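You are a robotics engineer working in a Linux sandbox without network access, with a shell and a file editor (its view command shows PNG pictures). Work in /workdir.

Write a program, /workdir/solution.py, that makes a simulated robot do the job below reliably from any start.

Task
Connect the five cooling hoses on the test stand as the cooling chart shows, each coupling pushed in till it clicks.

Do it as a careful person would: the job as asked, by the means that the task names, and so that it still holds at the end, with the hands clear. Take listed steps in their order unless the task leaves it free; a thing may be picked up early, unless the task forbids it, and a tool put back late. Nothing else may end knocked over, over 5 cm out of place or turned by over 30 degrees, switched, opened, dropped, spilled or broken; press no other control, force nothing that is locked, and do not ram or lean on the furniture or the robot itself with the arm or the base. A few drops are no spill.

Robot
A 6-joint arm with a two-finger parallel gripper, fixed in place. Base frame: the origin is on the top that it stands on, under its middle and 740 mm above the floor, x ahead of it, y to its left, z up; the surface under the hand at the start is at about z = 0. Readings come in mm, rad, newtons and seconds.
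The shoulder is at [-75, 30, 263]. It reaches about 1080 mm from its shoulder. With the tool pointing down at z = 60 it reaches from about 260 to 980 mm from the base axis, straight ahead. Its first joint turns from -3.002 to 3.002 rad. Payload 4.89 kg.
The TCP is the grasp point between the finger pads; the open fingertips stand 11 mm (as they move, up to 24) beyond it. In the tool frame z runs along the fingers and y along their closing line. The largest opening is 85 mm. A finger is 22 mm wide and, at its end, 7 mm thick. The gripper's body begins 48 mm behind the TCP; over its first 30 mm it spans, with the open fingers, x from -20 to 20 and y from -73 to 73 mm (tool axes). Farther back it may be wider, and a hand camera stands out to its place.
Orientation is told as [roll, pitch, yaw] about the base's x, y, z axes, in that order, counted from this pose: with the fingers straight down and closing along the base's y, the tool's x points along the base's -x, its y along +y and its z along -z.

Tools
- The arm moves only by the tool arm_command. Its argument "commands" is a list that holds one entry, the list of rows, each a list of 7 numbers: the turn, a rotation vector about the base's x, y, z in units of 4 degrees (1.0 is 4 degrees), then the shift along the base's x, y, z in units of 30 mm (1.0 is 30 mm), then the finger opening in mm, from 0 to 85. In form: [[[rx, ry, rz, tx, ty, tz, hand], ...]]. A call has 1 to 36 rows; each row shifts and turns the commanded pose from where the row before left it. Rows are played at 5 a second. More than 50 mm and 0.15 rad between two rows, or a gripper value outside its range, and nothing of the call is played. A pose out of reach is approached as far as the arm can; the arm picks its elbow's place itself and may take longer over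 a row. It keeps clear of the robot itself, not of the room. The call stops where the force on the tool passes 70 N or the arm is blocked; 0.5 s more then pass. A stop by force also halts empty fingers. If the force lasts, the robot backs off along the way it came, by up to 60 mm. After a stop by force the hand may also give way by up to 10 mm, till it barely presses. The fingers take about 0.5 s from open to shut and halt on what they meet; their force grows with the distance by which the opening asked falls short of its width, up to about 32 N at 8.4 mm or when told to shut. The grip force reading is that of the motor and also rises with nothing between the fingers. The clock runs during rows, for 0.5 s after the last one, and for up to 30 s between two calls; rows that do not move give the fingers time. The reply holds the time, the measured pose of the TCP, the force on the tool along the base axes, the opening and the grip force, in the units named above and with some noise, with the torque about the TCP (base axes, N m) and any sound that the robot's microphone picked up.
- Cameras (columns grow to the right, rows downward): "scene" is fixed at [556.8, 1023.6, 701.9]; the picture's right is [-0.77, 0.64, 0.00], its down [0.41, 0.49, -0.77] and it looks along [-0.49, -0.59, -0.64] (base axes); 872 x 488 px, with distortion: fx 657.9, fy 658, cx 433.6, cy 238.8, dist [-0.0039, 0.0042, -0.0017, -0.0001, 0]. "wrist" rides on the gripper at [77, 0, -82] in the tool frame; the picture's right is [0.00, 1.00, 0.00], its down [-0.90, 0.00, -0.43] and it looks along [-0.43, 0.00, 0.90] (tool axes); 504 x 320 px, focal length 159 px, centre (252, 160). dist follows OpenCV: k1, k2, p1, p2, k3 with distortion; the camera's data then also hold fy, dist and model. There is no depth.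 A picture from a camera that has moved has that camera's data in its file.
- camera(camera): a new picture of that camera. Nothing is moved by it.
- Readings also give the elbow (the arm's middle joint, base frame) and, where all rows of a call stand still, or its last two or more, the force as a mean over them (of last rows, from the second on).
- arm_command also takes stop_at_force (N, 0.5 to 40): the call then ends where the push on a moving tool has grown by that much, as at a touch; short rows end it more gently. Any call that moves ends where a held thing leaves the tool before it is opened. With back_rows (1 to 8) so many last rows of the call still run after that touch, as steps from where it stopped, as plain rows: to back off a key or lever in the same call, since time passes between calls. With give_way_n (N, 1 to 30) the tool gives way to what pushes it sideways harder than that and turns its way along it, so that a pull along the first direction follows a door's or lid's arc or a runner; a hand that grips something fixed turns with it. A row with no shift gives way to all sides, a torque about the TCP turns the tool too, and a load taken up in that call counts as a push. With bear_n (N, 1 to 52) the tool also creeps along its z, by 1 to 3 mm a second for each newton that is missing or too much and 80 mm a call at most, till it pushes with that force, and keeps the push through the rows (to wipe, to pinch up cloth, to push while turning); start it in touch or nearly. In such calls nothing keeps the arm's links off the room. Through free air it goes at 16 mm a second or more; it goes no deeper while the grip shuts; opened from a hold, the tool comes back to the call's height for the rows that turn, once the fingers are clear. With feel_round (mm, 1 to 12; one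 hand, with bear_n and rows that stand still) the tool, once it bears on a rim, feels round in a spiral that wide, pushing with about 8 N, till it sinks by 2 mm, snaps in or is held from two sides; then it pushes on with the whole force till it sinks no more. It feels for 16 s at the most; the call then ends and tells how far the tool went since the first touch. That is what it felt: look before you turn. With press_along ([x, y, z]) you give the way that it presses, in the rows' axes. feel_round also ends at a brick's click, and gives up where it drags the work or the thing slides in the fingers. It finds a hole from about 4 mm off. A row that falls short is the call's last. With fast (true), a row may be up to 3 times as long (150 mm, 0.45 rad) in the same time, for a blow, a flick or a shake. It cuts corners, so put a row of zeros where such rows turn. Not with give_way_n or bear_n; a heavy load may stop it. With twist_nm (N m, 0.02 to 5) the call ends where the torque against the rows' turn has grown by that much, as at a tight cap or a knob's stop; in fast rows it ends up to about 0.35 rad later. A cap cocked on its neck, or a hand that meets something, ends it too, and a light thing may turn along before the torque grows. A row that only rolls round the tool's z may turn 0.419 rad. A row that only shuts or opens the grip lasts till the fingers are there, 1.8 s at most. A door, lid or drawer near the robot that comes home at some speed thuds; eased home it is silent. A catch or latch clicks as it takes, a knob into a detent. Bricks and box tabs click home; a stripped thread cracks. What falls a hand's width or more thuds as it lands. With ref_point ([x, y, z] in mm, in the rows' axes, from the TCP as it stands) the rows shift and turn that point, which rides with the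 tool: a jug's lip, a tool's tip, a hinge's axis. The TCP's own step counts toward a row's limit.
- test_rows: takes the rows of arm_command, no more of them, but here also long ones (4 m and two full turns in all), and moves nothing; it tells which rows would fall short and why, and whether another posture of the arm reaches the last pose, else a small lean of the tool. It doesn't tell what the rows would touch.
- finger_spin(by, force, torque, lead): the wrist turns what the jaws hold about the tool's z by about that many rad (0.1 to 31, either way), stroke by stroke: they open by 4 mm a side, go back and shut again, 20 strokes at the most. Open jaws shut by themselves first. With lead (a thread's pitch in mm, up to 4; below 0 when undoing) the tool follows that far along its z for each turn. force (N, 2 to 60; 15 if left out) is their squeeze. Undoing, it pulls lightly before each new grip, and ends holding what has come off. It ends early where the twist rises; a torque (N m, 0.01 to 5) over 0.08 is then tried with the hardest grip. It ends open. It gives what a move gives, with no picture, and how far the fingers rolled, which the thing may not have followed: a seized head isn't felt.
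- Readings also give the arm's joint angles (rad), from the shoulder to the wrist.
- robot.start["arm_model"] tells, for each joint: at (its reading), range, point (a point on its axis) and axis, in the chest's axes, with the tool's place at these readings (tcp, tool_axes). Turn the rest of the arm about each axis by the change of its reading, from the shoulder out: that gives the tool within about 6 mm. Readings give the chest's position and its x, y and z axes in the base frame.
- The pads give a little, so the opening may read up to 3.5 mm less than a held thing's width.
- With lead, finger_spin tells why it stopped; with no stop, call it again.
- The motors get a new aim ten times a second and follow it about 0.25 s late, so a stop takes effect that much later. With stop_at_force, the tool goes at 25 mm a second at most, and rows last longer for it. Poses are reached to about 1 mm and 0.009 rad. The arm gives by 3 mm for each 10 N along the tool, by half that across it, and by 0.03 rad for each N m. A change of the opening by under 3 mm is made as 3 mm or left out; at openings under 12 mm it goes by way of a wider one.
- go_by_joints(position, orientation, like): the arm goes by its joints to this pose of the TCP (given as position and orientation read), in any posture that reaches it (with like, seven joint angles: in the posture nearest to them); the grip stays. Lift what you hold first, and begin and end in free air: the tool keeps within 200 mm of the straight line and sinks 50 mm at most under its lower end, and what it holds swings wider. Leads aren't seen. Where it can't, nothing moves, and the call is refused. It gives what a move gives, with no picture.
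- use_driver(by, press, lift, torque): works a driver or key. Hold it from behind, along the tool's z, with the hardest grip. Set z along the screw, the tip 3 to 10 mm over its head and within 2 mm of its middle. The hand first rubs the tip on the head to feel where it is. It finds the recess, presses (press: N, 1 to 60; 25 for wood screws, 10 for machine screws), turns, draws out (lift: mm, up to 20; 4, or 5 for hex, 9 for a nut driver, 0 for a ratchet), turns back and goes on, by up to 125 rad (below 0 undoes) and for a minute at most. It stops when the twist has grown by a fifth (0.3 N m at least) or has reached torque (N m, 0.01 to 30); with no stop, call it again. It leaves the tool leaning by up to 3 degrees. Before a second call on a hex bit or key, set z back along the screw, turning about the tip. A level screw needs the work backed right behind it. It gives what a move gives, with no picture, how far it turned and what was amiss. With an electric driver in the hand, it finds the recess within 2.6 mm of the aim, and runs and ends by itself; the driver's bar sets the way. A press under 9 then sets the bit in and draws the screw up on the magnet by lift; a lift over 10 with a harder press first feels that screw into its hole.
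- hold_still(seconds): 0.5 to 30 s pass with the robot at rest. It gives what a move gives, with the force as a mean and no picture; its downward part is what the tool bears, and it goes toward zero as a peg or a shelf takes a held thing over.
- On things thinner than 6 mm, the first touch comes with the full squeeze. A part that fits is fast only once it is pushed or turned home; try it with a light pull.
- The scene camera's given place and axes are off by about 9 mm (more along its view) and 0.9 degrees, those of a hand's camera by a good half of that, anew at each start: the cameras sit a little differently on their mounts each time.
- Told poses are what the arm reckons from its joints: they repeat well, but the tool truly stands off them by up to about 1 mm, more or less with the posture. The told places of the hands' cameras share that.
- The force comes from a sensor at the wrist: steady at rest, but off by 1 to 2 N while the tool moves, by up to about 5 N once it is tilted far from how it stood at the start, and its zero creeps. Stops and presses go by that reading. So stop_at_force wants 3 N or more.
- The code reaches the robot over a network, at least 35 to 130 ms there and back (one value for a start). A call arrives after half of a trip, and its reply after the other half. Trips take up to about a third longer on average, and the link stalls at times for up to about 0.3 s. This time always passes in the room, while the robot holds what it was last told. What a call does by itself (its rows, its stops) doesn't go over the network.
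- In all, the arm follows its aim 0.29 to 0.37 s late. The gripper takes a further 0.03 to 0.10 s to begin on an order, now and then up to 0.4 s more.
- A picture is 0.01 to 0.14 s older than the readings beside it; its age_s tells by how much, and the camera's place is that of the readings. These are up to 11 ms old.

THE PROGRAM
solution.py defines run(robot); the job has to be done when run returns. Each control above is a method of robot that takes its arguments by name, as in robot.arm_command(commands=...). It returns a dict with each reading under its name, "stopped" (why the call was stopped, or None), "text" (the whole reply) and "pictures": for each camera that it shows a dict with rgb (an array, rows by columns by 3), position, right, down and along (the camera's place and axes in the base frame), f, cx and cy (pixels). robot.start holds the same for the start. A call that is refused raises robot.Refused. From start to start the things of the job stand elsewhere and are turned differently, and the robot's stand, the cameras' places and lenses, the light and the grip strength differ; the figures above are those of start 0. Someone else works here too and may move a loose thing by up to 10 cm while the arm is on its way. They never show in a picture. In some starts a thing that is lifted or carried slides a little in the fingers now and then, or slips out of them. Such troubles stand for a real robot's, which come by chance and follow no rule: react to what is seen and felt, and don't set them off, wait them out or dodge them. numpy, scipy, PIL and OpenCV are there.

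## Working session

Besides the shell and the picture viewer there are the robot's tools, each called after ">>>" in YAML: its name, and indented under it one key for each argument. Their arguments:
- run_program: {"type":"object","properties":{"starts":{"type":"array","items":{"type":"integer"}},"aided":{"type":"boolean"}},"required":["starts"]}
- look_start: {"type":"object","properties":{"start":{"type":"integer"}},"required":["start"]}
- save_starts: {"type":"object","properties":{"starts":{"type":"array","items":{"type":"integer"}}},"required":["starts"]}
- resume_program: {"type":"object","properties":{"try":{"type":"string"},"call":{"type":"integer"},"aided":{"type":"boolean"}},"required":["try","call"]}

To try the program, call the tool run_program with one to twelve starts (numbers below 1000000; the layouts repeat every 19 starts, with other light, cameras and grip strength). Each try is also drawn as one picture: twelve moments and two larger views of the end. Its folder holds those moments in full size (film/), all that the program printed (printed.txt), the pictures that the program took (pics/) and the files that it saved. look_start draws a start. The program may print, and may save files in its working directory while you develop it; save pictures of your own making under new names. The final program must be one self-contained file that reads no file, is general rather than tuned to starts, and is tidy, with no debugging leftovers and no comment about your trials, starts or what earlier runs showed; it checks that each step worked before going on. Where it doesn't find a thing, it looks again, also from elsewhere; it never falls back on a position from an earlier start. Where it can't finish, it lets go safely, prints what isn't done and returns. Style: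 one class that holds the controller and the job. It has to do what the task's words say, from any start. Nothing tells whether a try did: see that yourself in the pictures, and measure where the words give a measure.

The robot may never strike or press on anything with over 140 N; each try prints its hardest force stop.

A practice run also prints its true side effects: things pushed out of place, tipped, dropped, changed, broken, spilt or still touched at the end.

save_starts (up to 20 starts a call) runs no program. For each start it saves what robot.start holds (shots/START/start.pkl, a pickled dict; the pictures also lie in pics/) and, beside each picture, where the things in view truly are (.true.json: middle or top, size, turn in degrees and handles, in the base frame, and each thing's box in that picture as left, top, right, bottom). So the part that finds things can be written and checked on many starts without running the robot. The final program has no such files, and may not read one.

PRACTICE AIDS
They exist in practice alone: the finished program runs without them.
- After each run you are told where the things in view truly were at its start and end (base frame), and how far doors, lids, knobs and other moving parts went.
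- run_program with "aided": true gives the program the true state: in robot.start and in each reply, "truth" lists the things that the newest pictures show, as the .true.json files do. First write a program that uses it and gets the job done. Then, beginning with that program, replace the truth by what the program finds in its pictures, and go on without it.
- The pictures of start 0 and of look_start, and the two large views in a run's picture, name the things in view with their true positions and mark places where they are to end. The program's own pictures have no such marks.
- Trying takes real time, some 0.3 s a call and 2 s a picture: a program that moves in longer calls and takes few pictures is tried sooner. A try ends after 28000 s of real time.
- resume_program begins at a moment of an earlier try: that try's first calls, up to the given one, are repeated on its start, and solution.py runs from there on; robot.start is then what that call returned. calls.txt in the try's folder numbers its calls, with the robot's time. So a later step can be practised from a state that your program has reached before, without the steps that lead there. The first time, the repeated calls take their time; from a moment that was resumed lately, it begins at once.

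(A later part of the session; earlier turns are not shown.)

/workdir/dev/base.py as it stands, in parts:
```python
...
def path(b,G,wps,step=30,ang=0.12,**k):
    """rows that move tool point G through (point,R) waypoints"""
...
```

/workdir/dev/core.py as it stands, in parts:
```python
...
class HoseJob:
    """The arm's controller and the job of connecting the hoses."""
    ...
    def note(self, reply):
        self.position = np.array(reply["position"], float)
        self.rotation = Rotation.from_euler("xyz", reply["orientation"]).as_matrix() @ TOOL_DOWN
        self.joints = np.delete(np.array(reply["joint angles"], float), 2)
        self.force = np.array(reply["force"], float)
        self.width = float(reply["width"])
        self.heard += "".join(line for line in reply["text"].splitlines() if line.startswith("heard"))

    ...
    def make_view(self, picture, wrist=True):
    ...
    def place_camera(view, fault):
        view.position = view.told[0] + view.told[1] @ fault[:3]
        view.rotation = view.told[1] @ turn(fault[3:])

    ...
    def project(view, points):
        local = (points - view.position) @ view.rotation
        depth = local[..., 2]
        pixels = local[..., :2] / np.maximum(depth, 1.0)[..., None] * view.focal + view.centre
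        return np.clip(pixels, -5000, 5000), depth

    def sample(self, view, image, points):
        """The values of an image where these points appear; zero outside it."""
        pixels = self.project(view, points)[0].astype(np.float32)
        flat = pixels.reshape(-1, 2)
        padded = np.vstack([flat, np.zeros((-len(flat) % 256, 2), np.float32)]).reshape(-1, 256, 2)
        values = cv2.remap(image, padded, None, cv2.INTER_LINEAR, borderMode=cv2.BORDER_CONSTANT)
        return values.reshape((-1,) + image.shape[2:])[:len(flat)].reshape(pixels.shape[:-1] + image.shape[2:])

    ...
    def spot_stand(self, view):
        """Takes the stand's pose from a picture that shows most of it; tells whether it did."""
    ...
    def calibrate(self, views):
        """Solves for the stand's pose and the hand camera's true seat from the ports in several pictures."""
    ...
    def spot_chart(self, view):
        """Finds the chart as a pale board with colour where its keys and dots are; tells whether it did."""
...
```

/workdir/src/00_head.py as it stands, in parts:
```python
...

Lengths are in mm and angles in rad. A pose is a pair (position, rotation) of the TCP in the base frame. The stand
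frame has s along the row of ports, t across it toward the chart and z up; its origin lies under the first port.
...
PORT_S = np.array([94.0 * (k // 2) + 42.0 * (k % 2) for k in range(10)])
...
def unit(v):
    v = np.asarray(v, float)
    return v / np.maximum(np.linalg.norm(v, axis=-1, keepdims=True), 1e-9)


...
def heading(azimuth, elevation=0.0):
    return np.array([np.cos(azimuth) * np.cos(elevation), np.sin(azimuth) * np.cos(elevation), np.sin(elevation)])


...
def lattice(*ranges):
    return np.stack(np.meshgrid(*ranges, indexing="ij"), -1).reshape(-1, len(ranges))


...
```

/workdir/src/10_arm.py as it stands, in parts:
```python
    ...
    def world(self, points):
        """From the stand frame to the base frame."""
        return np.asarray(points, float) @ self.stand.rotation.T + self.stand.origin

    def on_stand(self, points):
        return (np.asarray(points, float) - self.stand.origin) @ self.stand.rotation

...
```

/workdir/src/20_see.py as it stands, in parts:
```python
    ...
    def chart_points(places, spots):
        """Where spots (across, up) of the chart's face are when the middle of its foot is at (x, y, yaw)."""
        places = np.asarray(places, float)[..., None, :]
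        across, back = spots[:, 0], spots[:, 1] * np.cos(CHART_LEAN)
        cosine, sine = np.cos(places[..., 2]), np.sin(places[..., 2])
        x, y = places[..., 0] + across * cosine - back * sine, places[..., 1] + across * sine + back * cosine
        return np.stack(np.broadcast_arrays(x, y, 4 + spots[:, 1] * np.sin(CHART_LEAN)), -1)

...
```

View /workdir/runs/008_start13/film.png

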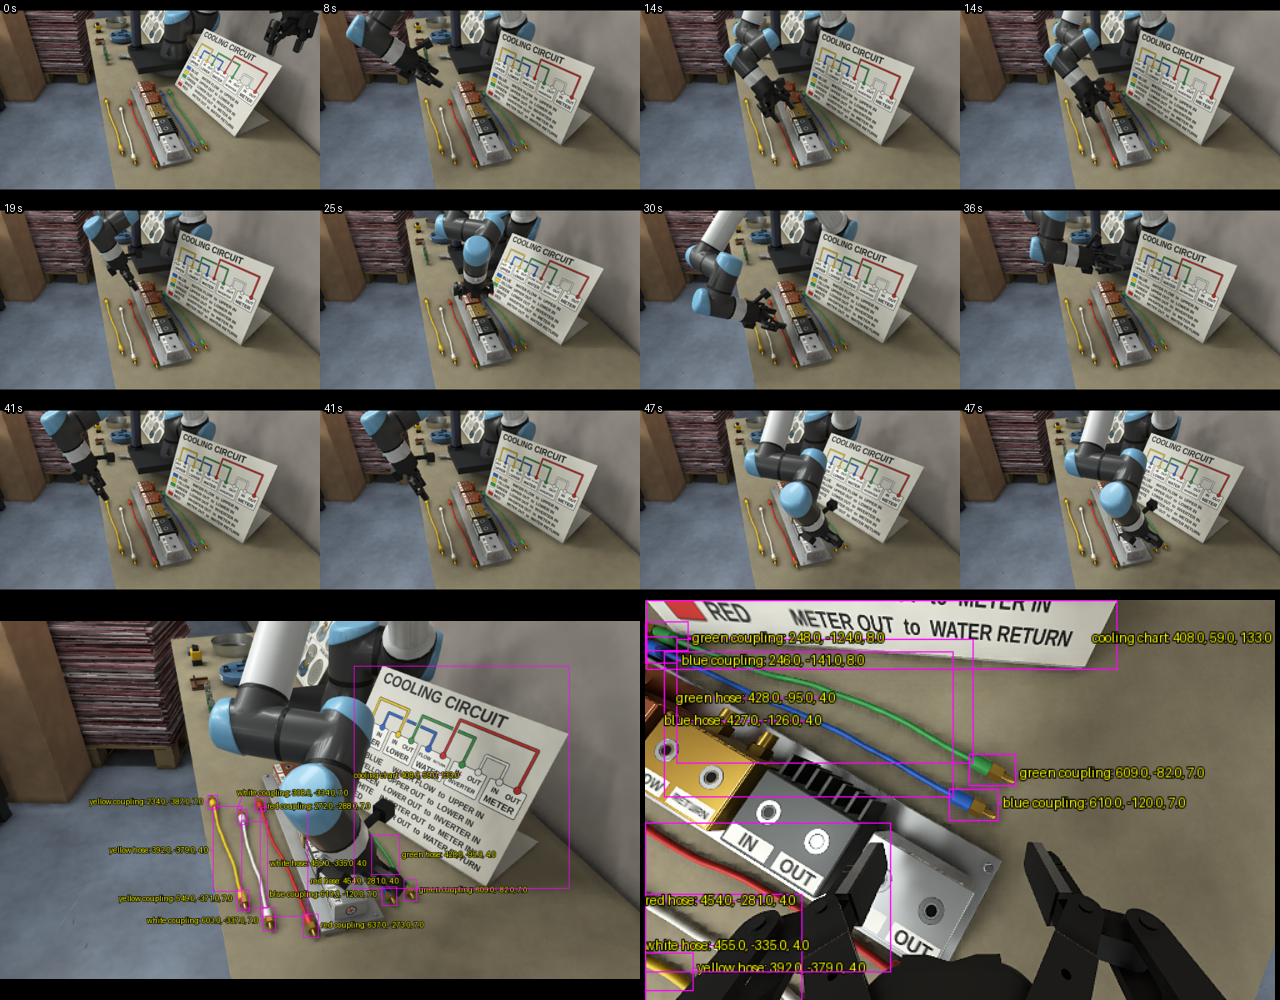

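```bash
cd /workdir && cat > dev/u.py <<'EOF'
import pickle,cv2,numpy as np,json,glob,os
from scipy.spatial.transform import Rotation as Rot
def rundir(run,start=None):
    return sorted(glob.glob(f'/workdir/runs/{int(run):03d}_start{"*" if start is None else start}'))[0]
def load(run,start=None):
    return pickle.load(open(rundir(run,start)+'/log.pkl','rb'))
def pics(L,c='wrist'): return [dict(o['pictures'][c],_last=o.get('_last',o),_n=o.get('_n',0),truth=o.get('truth')) for o in L if c in o.get('pictures',{})]
def camR(p): return np.column_stack([p['right'],p['down'],p['along']])
def ray(p,u,v):
    d=camR(p)@np.array([(u-p['cx'])/p['f'],(v-p['cy'])/p['f'],1]); return d/np.linalg.norm(d)
def proj(p,X):
    q=(np.asarray(X,float)-p['position'])@camR(p); return np.stack([q[...,0]/q[...,2]*p['f']+p['cx'],q[...,1]/q[...,2]*p['f']+p['cy']],-1)
def sheet(ims,cols,path,scale=1,labels=None):
    ims=[cv2.resize(np.ascontiguousarray(i[...,::-1]),None,fx=scale,fy=scale,interpolation=cv2.INTER_CUBIC if scale>1 else cv2.INTER_AREA) for i in ims]
    h=max(i.shape[0] for i in ims);w=max(i.shape[1] for i in ims)
    rows=(len(ims)+cols-1)//cols
    out=np.zeros((h*rows,w*cols,3),np.uint8)
    for k,i in enumerate(ims):
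        cv2.putText(i,str(labels[k] if labels else k),(4,18),0,0.6,(255,0,255),2)
        out[k//cols*h:k//cols*h+i.shape[0],k%cols*w:k%cols*w+i.shape[1]]=i
    cv2.imwrite(path,out)
EOF
cd dev && python3 -c "
from u import *
L=load(8,13); P=pics(L); sheet([p['rgb'] for p in P],4,'../v/a.png',0.9)
for p in P:
    print(p['_n'],p['_last']['time'],[(t['name'],t.get('middle') or t.get('centre')) for t in p['truth'] if 'chart' in t['name']])
"
```

```text
0 0.0 [('cooling chart', [374.0, 96.0, 133.0])]
4 8.4 [('cooling chart', [427.0, 22.0, 152.0])]
7 14.2 [('cooling chart', [427.0, 20.0, 153.0])]
10 16.9 [('cooling chart', [418.0, 44.0, 141.0])]
13 19.4 [('cooling chart', [428.0, 19.0, 153.0])]
16 22.1 [('cooling chart', [421.0, 35.0, 146.0])]
19 24.9 [('cooling chart', [413.0, 55.0, 133.0])]
22 27.0 [('cooling chart', [413.0, 55.0, 133.0])]
25 30.1 [('cooling chart', [421.0, 30.0, 150.0])]
28 34.8 [('cooling chart', [421.0, 29.0, 151.0])]
31 38.8 [('cooling chart', [412.0, 49.0, 140.0])]
34 41.1 [('cooling chart', [421.0, 30.0, 150.0])]
37 43.5 []
40 46.7 [('cooling chart', [408.0, 59.0, 133.0])]
```

View /workdir/v/a.png

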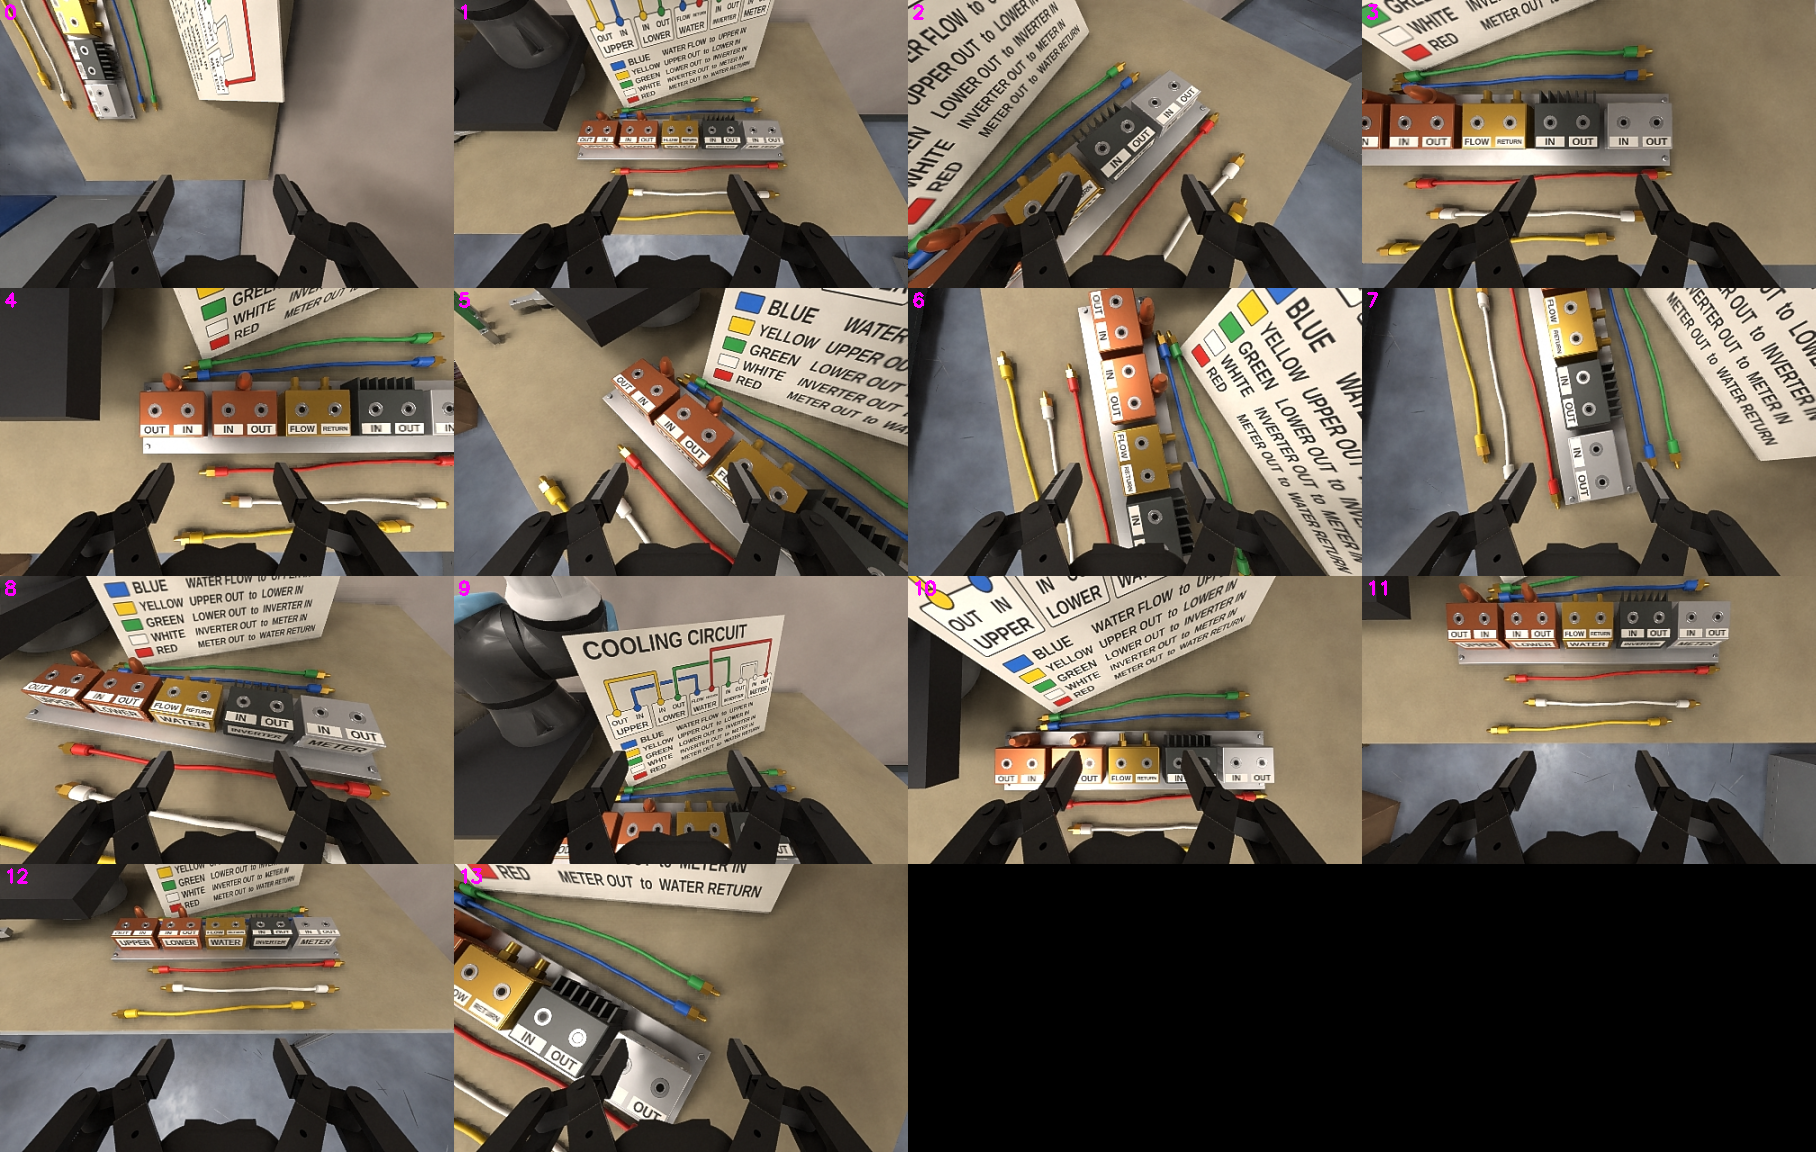

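```bash
cd /workdir/dev && python3 -c "
from u import *
ims=[];lab=[]
for d in sorted(glob.glob('/workdir/runs/00[78]_*')):
    L=pickle.load(open(d+'/log.pkl','rb')); P=pics(L); ims.append(P[3]['rgb']); lab.append(d.split('start')[1]); print(lab[-1],len(P),P[3]['f'])
sheet(ims,4,'../v/a.png',1,lab)
"
```

```text
0 14 158.6
10 14 158.6
2 14 158.6
4 14 158.6
6 14 158.6
7 14 158.6
1 14 158.6
11 14 158.6
12 14 158.6
13 14 158.6
14 14 158.6
15 14 158.6
16 14 158.6
17 14 158.6
18 14 158.6
3 14 158.6
8 14 158.6
9 14 158.6
```

View /workdir/v/a.png

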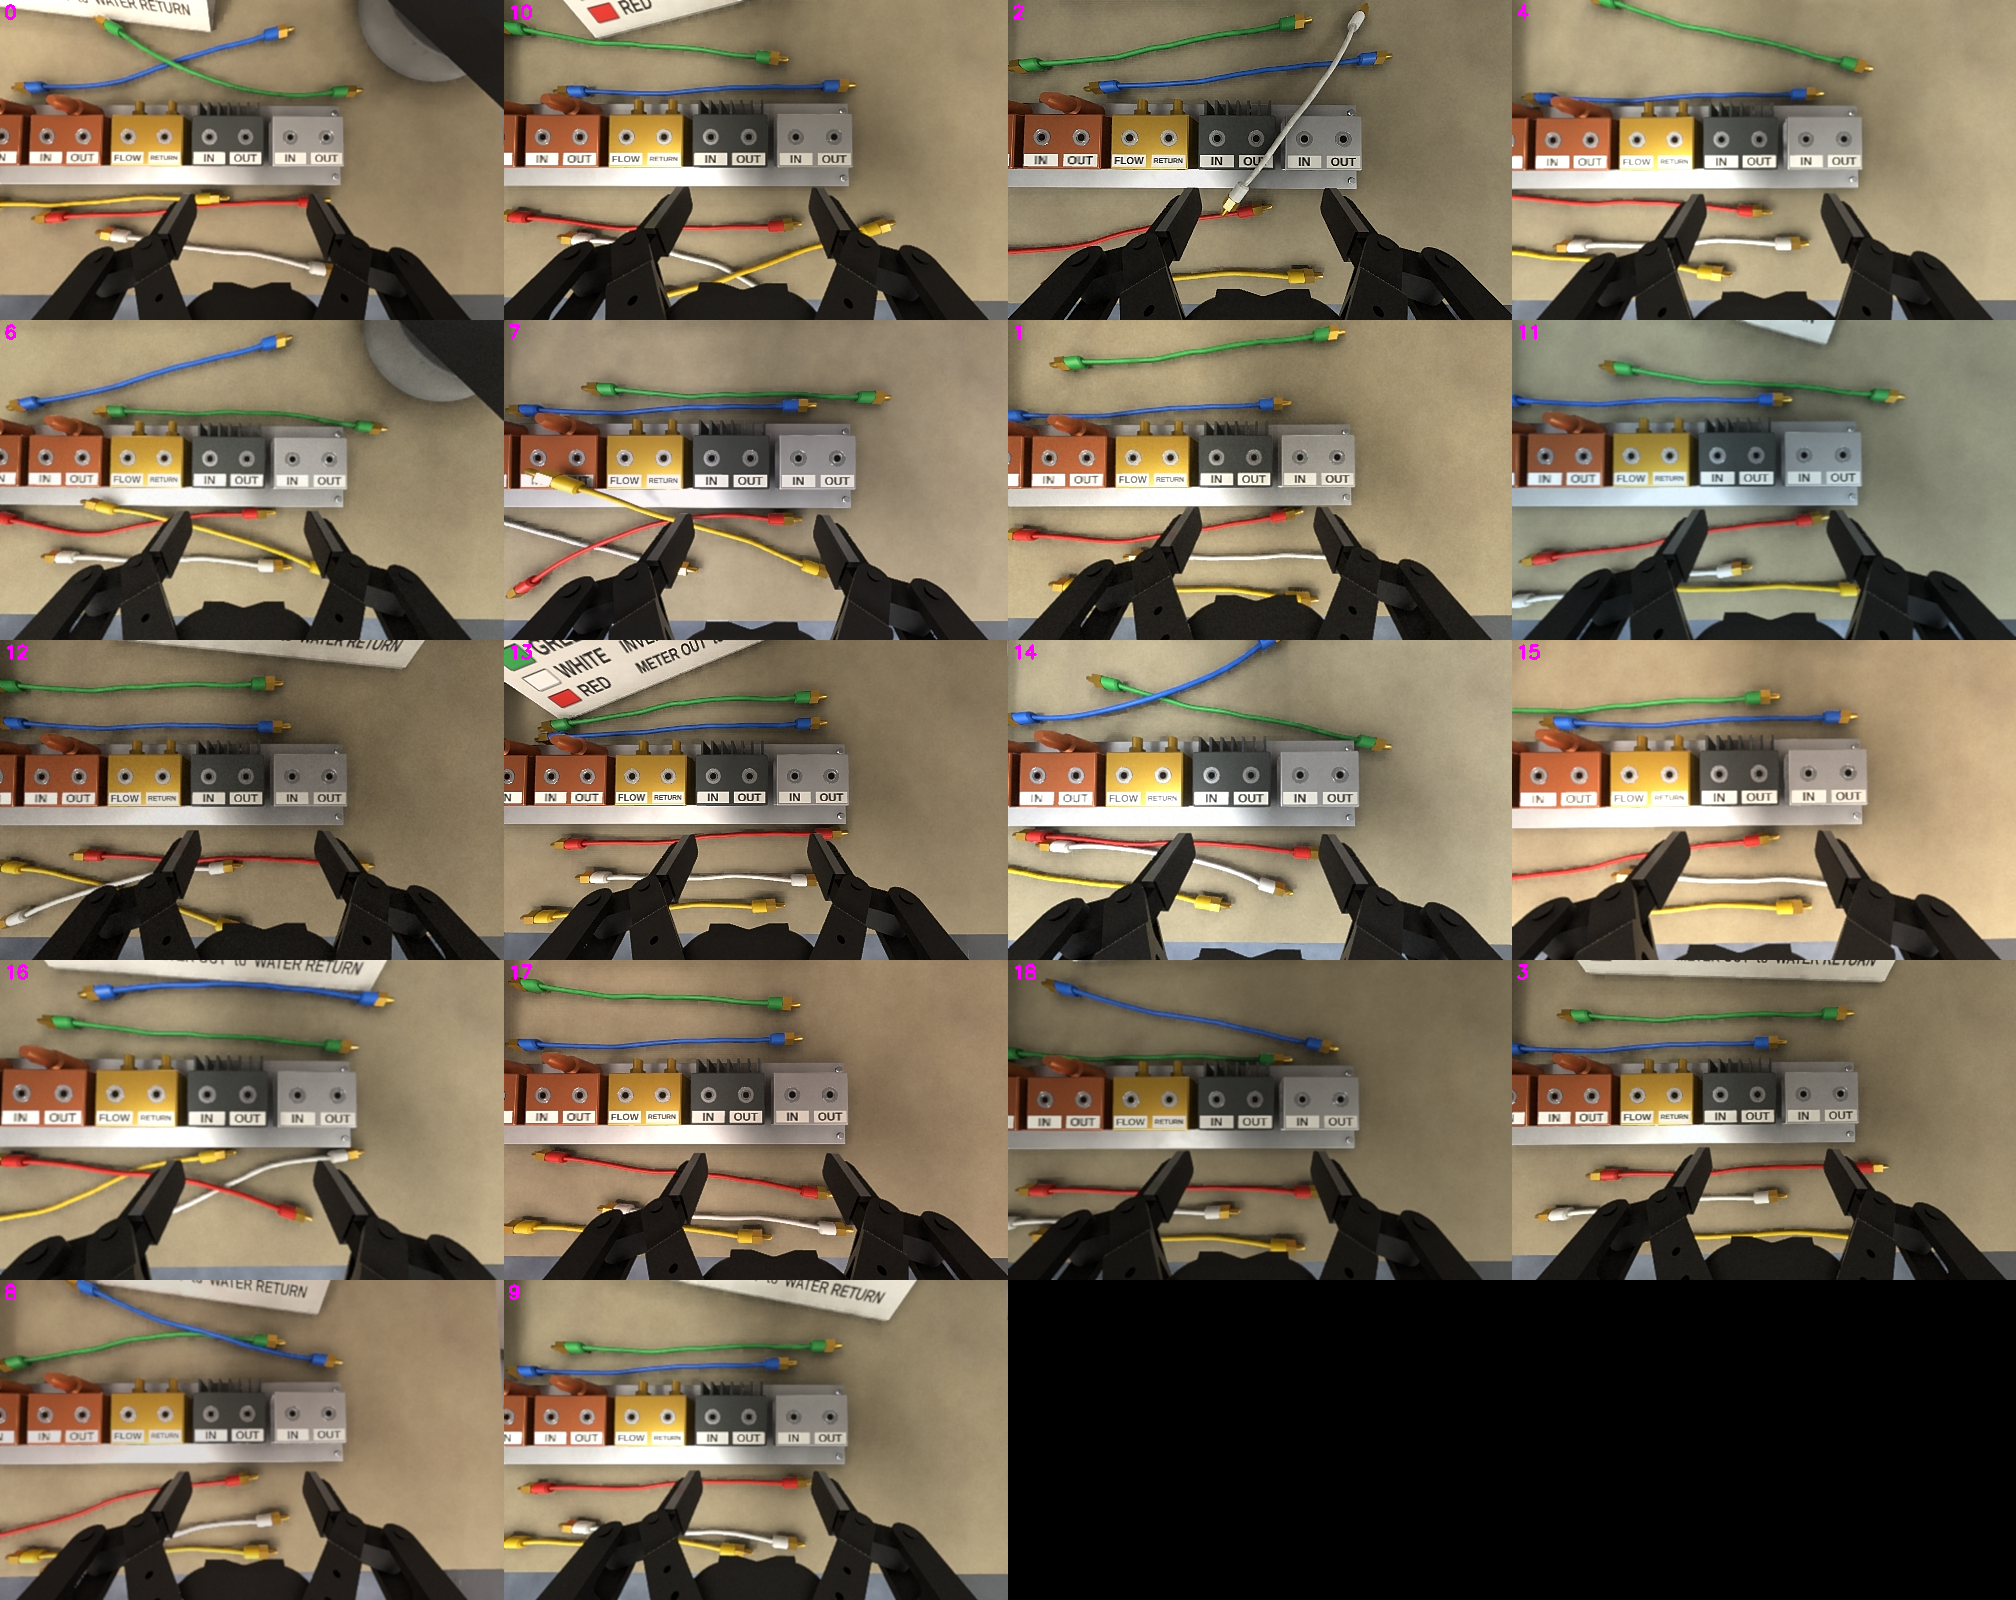

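```bash
cd /workdir/dev && cat > mk.py <<'EOF'
# builds cached calibrated jobs from survey logs
import sys; sys.path.insert(0,'/workdir/dev')
from u import *
import core
from core import *
out={}
for d in sorted(glob.glob('/workdir/runs/00[78]_*')):
    L=pickle.load(open(d+'/log.pkl','rb')); s=int(d.split('start')[1])
    j=HoseJob(Record(start=L[0])); P=pics(L); V=[]
    for p in P:
        j.note(p['_last']); V.append(j.make_view(p))
    j.spot_stand(V[1]); j.calibrate(V[2:9])
    for v in V: j.place_camera(v,j.lens_fault)
    j.spot_chart(V[9])
    tr={}
    for o in [L[0]]+P:
        for t in o['truth']:
            if 'coupling' in t['name']:
                c=np.array(t['centre']); key=[k for k in tr if k[0]==t['name'] and np.linalg.norm(tr[k]['centre']-c)<60]
                tr[key[0] if key else (t['name'],len(tr))]=t
    out[s]=dict(stand=j.stand,fault=j.lens_fault,chart=j.chart,truth=list(tr.values()),start={k:v for k,v in L[0].items()},P=P)
    print(s,len(tr))
pickle.dump(out,open('/workdir/dev/surv.pkl','wb'))
print(out[2]['truth'])
EOF
python3 mk.py
```

```text
0 10
10 10
2 10
4 10
6 10
7 10
1 10
11 10
12 10
13 10
14 10
15 10
16 10
17 10
18 10
3 10
8 10
9 10
[{'name': 'blue coupling', 'centre': [320.0, -128.0, 7.0], 'size': [15.0, 17.0, 45.0], 'yaw': -167.0, 'tilt': 90, 'foot_top_z': [0.0, 15.0]}, {'name': 'blue coupling', 'centre': [682.0, -86.0, 7.0], 'size': [15.0, 17.0, 45.0], 'yaw': -168.0, 'tilt': 90, 'foot_top_z': [0.0, 15.0]}, {'name': 'yellow coupling', 'centre': [274.0, -382.0, 7.0], 'size': [15.0, 17.0, 45.0], 'yaw': -148.0, 'tilt': 90, 'foot_top_z': [0.0, 15.0]}, {'name': 'yellow coupling', 'centre': [589.0, -372.0, 7.0], 'size': [15.0, 17.0, 45.0], 'yaw': -148.0, 'tilt': 90, 'foot_top_z': [0.0, 15.0]}, {'name': 'green coupling', 'centre': [216.0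, -100.0, 7.0], 'size': [15.0, 17.0, 45.0], 'yaw': -163.0, 'tilt': 90, 'foot_top_z': [0.0, 15.0]}, {'name': 'green coupling', 'centre': [576.0, -38.0, 7.0], 'size': [15.0, 17.0, 45.0], 'yaw': -159.0, 'tilt': 90, 'foot_top_z': [0.0, 15.0]}, {'name': 'white coupling', 'centre': [661.0, -30.0, 9.0], 'size': [15.0, 17.0, 45.0], 'yaw': -27.0, 'tilt': 81, 'foot_top_z': [-6.0, 23.0]}, {'name': 'white coupling', 'centre': [500.0, -269.0, 38.0], 'size': [15.0, 17.0, 45.0], 'yaw': 138.0, 'tilt': 80, 'foot_top_z': [23.0, 53.0]}, {'name': 'red coupling', 'centre': [164.0, -347.0, 7.0], 'size': [15.0, 17.0, 45.0], 'yaw': -179.0, 'tilt': 90, 'foot_top_z': [0.0, 15.0]}, {'name': 'red coupling', 'centre': [523.0, -288.0, 7.0], 'size': [15.0, 17.0, 45.0], 'yaw': -166.0, 'tilt': 90, 'foot_top_z': [0.0, 15.0]}]
```

```bash
cd /workdir/dev && cat > off.py <<'EOF'
import sys,time; sys.path.insert(0,'/workdir/dev')
from u import *
from core import *
np.set_printoptions(precision=2, suppress=True, linewidth=200)
S=pickle.load(open('/workdir/dev/surv.pkl','rb'))
def job(s):
    d=S[s]; j=HoseJob(Record(start=d['start'])); j.stand=d['stand']; j.lens_fault=d['fault']; j.chart=np.append(d['chart'][:3],np.radians(60)) if getattr(j,'LEAN4',1) else d['chart']
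    V=[]
    for p in d['P']:
        j.note(p['_last']); V.append(j.make_view(p))
    return j,V,d['truth']
EOF
cat > c1.py <<'EOF'
from off import *
tiles=[];lab=[]
for s in (2,11,12,15,8,17):
    j,V,T=job(s)
    for t in T:
        c=np.array(t['centre']); best=None
        for v in V[1:]:
            px,d=j.project(v,c)
            if 25<px[0]<480 and 25<px[1]<295 and j.sample(v,v.free,c+np.array([[0,0,0],[20,0,0],[-20,0,0],[0,20,0],[0,-20,0]])).min()>.99:
                if best is None or np.linalg.norm(c-v.position)<best[0]: best=(np.linalg.norm(c-v.position),v,px)
        if best is None: tiles.append(np.zeros((48,48,3),np.uint8)); lab.append(''); continue
        _,v,px=best; x,y=px.round().astype(int); tiles.append(v.rgb[y-24:y+24,x-24:x+24]); lab.append(f'{s} {best[0]:.0f}')
sheet(tiles,10,'../v/a.png',4,lab)
EOF
python3 c1.py
```

```text
(no output)
```

View /workdir/v/a.png

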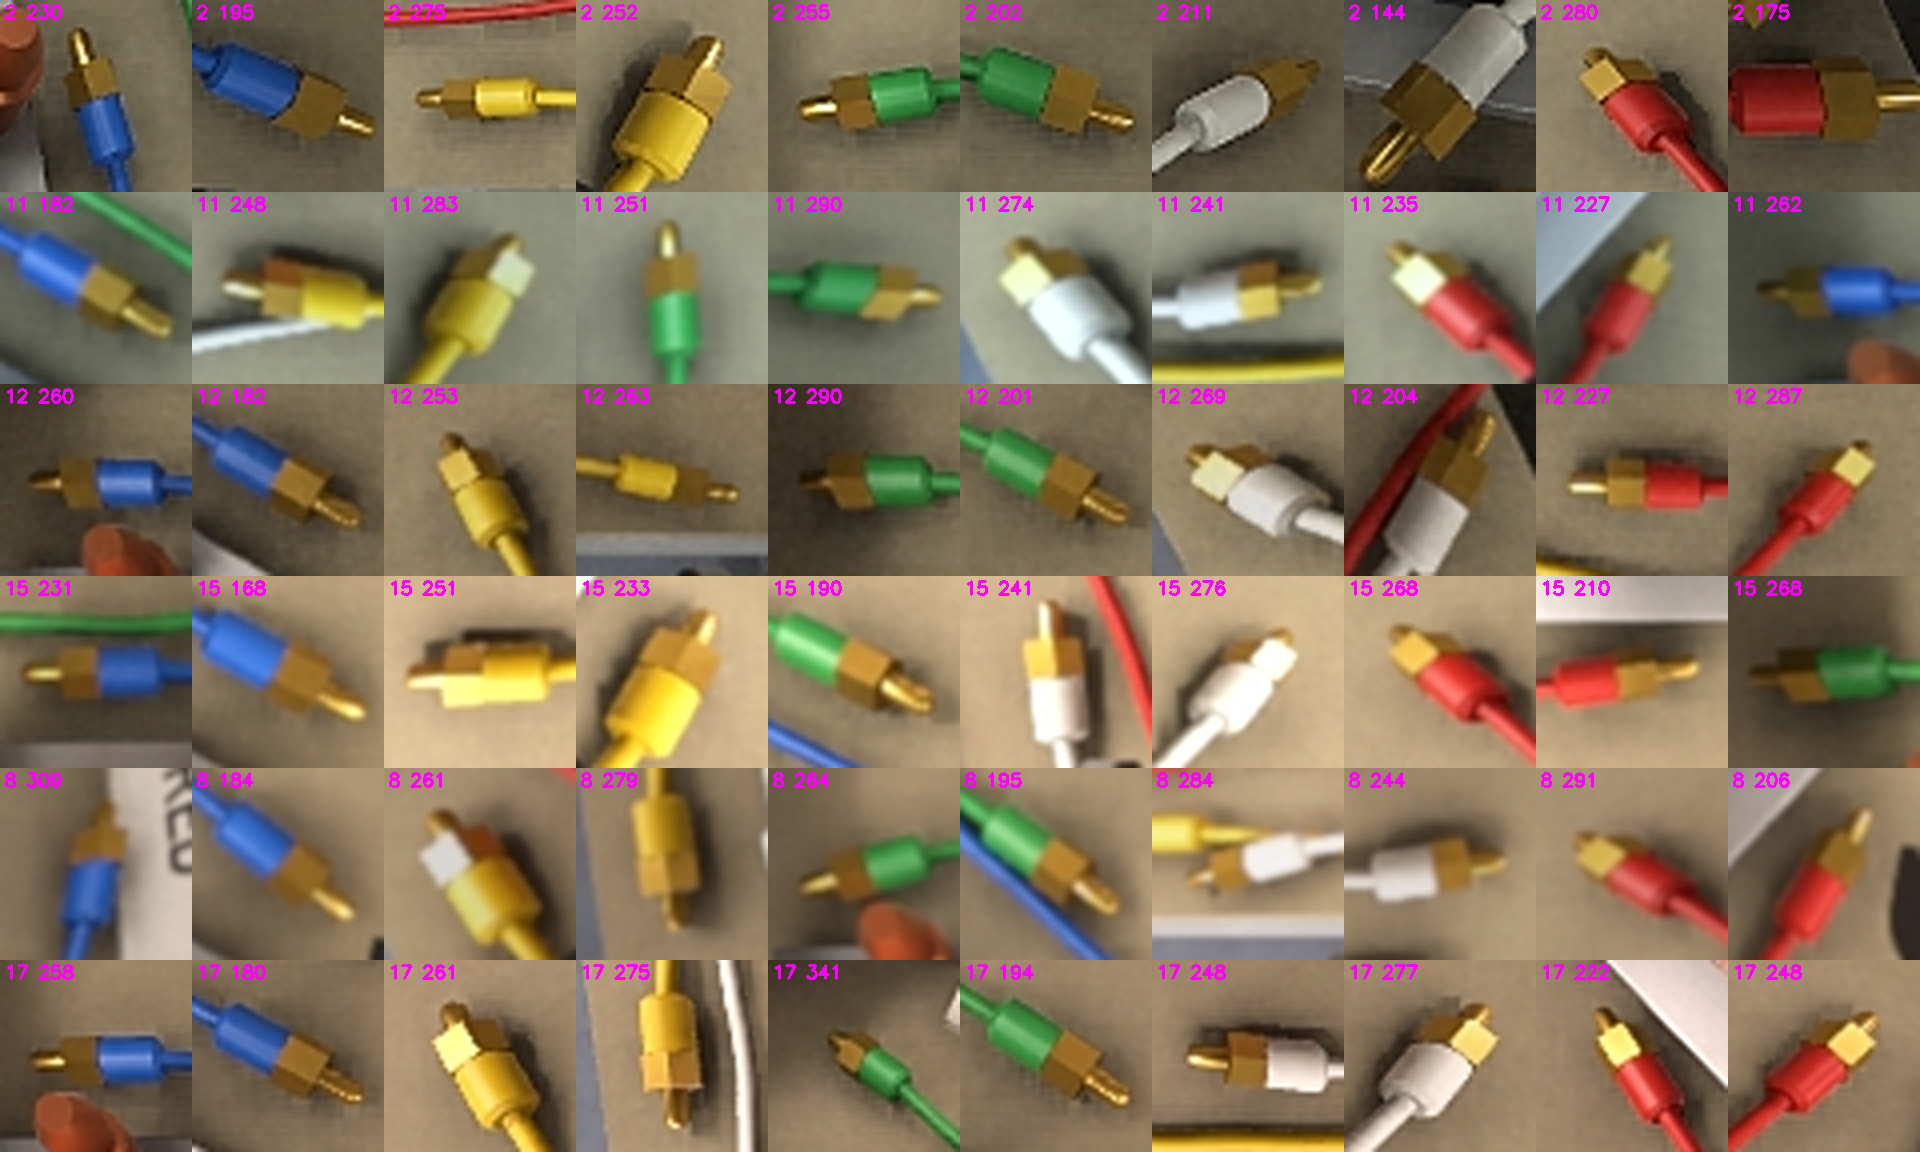

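```bash
cd /workdir/dev && cat > c2.py <<'EOF'
from off import *
for s in S:
    j,V,T=job(s); out=[];lum=[];lab=[]
    g=lattice(np.arange(-50,560,8.),np.r_[np.arange(-200,-70,8.),np.arange(70,150,8.)],[0.])
    lp=lattice(PORT_S,[-30,-19.5],[45.])
    for v in V[1:]:
        P=j.world(g); ok=j.sample(v,v.free,P)>.99; c=np.median(j.sample(v,v.rgb.astype(np.float32),P)[ok],0)
        out.append([np.log(c[0]/c[1]),np.log(c[2]/c[1])]); lum.append(c[1])
    v=V[9]; paper=j.chart_points(j.chart[:3], lattice(np.linspace(-180, 180, 25), np.linspace(10, 290, 25)))
    p=j.sample(v,v.rgb.astype(np.float32),paper); p=np.median(p[p.min(1)>np.median(p.min(1))],0)
    out=np.array(out); print(s,out.mean(0),out.std(0).round(3),np.array(lum).astype(int),p.round(),out.mean(0)-np.log(p[[0,2]]/p[1]))
EOF
python3 c2.py
```

```text
0 [ 0.15 -0.27] [0.01 0.01] [130 120 136 130 124 140 133 120 104 125 126 122 123] [252. 239. 221.] [ 0.09 -0.19]
10 [ 0.12 -0.25] [0.02 0.01] [123 139 132 125 130 144 131 122 115 128 140 121 118] [208. 200. 181.] [ 0.08 -0.15]
2 [ 0.09 -0.23] [0.01 0.01] [112 119 117 123 107 124 130  98  99 114 117 120  97] [196. 192. 179.] [ 0.07 -0.16]
4 [ 0.1  -0.23] [0.01 0.01] [143 162 156 151 164 162 166 140 165 148 156 150 145] [254. 252. 234.] [ 0.09 -0.16]
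6 [ 0.12 -0.24] [0.01 0.01] [131 131 147 147 132 132 159 124 109 113 141 146 140] [233. 227. 211.] [ 0.09 -0.16]
7 [ 0.11 -0.18] [0.01 0.01] [135 140 137 128 136 145 129 119 130 130 139 154 130] [239. 231. 224.] [ 0.08 -0.16]
1 [ 0.11 -0.25] [0.01 0.01] [143 145 147 143 156 158 162 142 140 143 169 152 167] [246. 238. 219.] [ 0.08 -0.17]
11 [-0.01 -0.15] [0.02 0.02] [138 121 134 124 135 155 151 105 124 122 142 133 128] [210. 226. 226.] [ 0.06 -0.15]
12 [ 0.12 -0.27] [0.02 0.01] [106 109 107 109 102 113 120  93  95  98 113 106 109] [190. 180. 166.] [ 0.06 -0.19]Traceback (most recent call last):
  File "/workdir/dev/c2.py", line 3, in <module>
    j,V,T=job(s); out=[];lum=[];lab=[]
          ~~~^^^
  File "/workdir/dev/off.py", line 7, in job
    d=S[s]; j=HoseJob(Record(start=d['start'])); j.stand=d['stand']; j.lens_fault=d['fault']; j.chart=np.append(d['chart'][:3],np.radians(60)) if getattr(j,'LEAN4',1) else d['chart']
                                                                                                                ~~~~~~~~~~^^^^
TypeError: 'NoneType' object is not subscriptable
```

```bash
cd /workdir/dev && python3 - <<'EOF'
import pickle,numpy as np
S=pickle.load(open('surv.pkl','rb'))
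S[13]['chart']=np.array([440,-9,np.radians(25)])
pickle.dump(S,open('surv.pkl','wb'))
EOF
cat > c3.py <<'EOF'
from off import *
ref={'blue':(50,100,200),'green':(50,150,70),'red':(200,45,40),'yellow':(220,180,40),'white':(200,200,200)}
D={k:[] for k in list(ref)+['brass','table','copper','bblock','plate']}
for s in S:
    j,V,T=job(s)
    lp=j.world(lattice(PORT_S[:,None].repeat(1,1).ravel(),[-29.5,-19.5],[45.])+0)
    lp=np.vstack([lp+j.stand.rotation[:,0]*d for d in (-15,-8,0,8,15)])
    px=np.vstack([j.sample(v,v.rgb.astype(np.float32),lp)[j.sample(v,v.free,lp)>.99] for v in V[2:9]])
    px=px[px.max(1)<250]; px=px[px.min(1)>np.percentile(px.min(1),60)]; w=np.median(px/px[:,1:2],0)
    g=j.world(lattice(np.arange(-50,560,8.),np.r_[np.arange(-200,-70,8.),np.arange(70,150,8.)],[0.]))
    ims=[]
    for v in V[1:]:
        im=v.rgb.astype(np.float32)/w.astype(np.float32); ok=j.sample(v,v.free,g)>.99; tp=j.sample(v,im,g)[ok]; c=np.median(tp,0); ims.append(im/c[1]); D['table']+=list(tp[::40]/c[1])
        for k,pts in (('copper',lattice([-12,21,54,82,115,148],[-10,15],[45.])),('bblock',lattice([176,209,242],[-10,15],[45.])),('plate',lattice(np.arange(0,420,60.),[-50],[10.]))):
            P=j.world(pts); D[k]+=list(j.sample(v,ims[-1],P)[j.sample(v,v.free,P)>.99][::3])
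    print(s,np.log(w[[0,2]]),np.log(c[[0,2]]/c[1]))
    for t in T:
        if t['tilt']<88 or s==13: continue
        c=np.array(t['centre'])+[0,0,.5]; col=t['name'].split()[0]; A=np.array([heading(a) for a in np.radians(np.arange(0,360,5))]); sc=np.zeros(len(A))
        for v,im in zip(V[1:],ims):
            for d in (-10,-18,-30):
                p=j.sample(v,im,c+A*d); sc+=(np.exp(-np.linalg.norm(unit(p)-unit(ref[col]),axis=1)/.08))*j.sample(v,v.free,c+A*d)
        a=A[np.argmax(sc)]; t['axis']=a
        for v,im in zip(V[1:],ims):
            if np.linalg.norm(c-v.position)>330: continue
            if j.on_stand(c)[1]>0 and j.on_stand(v.position)[1]<0: continue
            d=unit(v.position-c); n=unit(d-a*(d@a)); u=np.cross(a,n)
            for k,x in ((col,-13.5),('brass',2.5)):
                P=c+a*x+7.5*np.array([n*np.cos(f)+u*np.sin(f) for f in (-.5,0,.5)])
                if j.sample(v,v.free,P).min()>.99: D[k]+=list(j.sample(v,im,P))
pickle.dump(D,open('cols.pkl','wb'))
img=np.full((1000,2000,3),255,np.uint8)
cc={'blue':(255,0,0),'green':(0,160,0),'red':(0,0,255),'yellow':(0,200,220),'white':(255,0,255),'brass':(0,70,110),'table':(0,0,0),'copper':(0,120,255),'bblock':(200,200,0),'plate':(150,150,150)}
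for k in ['bblock','plate','copper','table','brass','blue','green','red','yellow','white']:
    p=np.array(D[k]); t=p.sum(1); x=(p[:,0]-p[:,1])/t; y=(p[:,1]-p[:,2])/t
    for a,b,l in zip(x,y,p.mean(1)):
        cv2.circle(img,(int(450+a*800),int(550-b*1000)),1,cc[k],-1)
        if k in('white','table','plate','yellow','brass'): cv2.circle(img,(int(1200+(b if k in ('white','table','plate') else .3+a*.8)*1400),int(950-l*400)),1,cc[k],-1)
for a in np.arange(-.5,.7,.1): cv2.putText(img,f'{a:.1f}',(int(450+a*800),990),0,.4,(0,0,0)); cv2.putText(img,f'{a:.1f}',(0,int(550-a*1000)),0,.4,(0,0,0))
for l in np.arange(0,2.4,.2): cv2.putText(img,f'{l:.1f}',(1020,int(950-l*400)),0,.4,(0,0,0))
cv2.imwrite('../v/a.png',img)
EOF
python3 c3.py
```

```text
0 [ 0.06 -0.07] [ 0.07 -0.18]
10 [ 0.01 -0.04] [ 0.09 -0.18]
2 [ 0.02 -0.04] [ 0.06 -0.18]
4 [ 0.   -0.02] [ 0.08 -0.21]
6 [ 0.02 -0.03] [ 0.08 -0.2 ]
7 [ 0.03 -0.02] [ 0.06 -0.16]
1 [ 0.01 -0.04] [ 0.1 -0.2]
11 [-0.05  0.01] [ 0.01 -0.15]
12 [ 0.03 -0.05] [ 0.08 -0.21]
13 [ 0.02 -0.04] [ 0.1 -0.2]
14 [ 0.01 -0.02] [ 0.05 -0.16]
15 [ 0.02 -0.03] [ 0.1  -0.21]
16 [ 0.03 -0.04] [ 0.05 -0.22]
17 [ 0.06 -0.06] [ 0.1  -0.17]
18 [ 0.03 -0.07] [ 0.08 -0.17]
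3 [ 0.02 -0.06] [ 0.07 -0.2 ]
8 [ 0.05 -0.04] [ 0.1  -0.21]
9 [ 0.01 -0.03] [ 0.05 -0.2 ]
```

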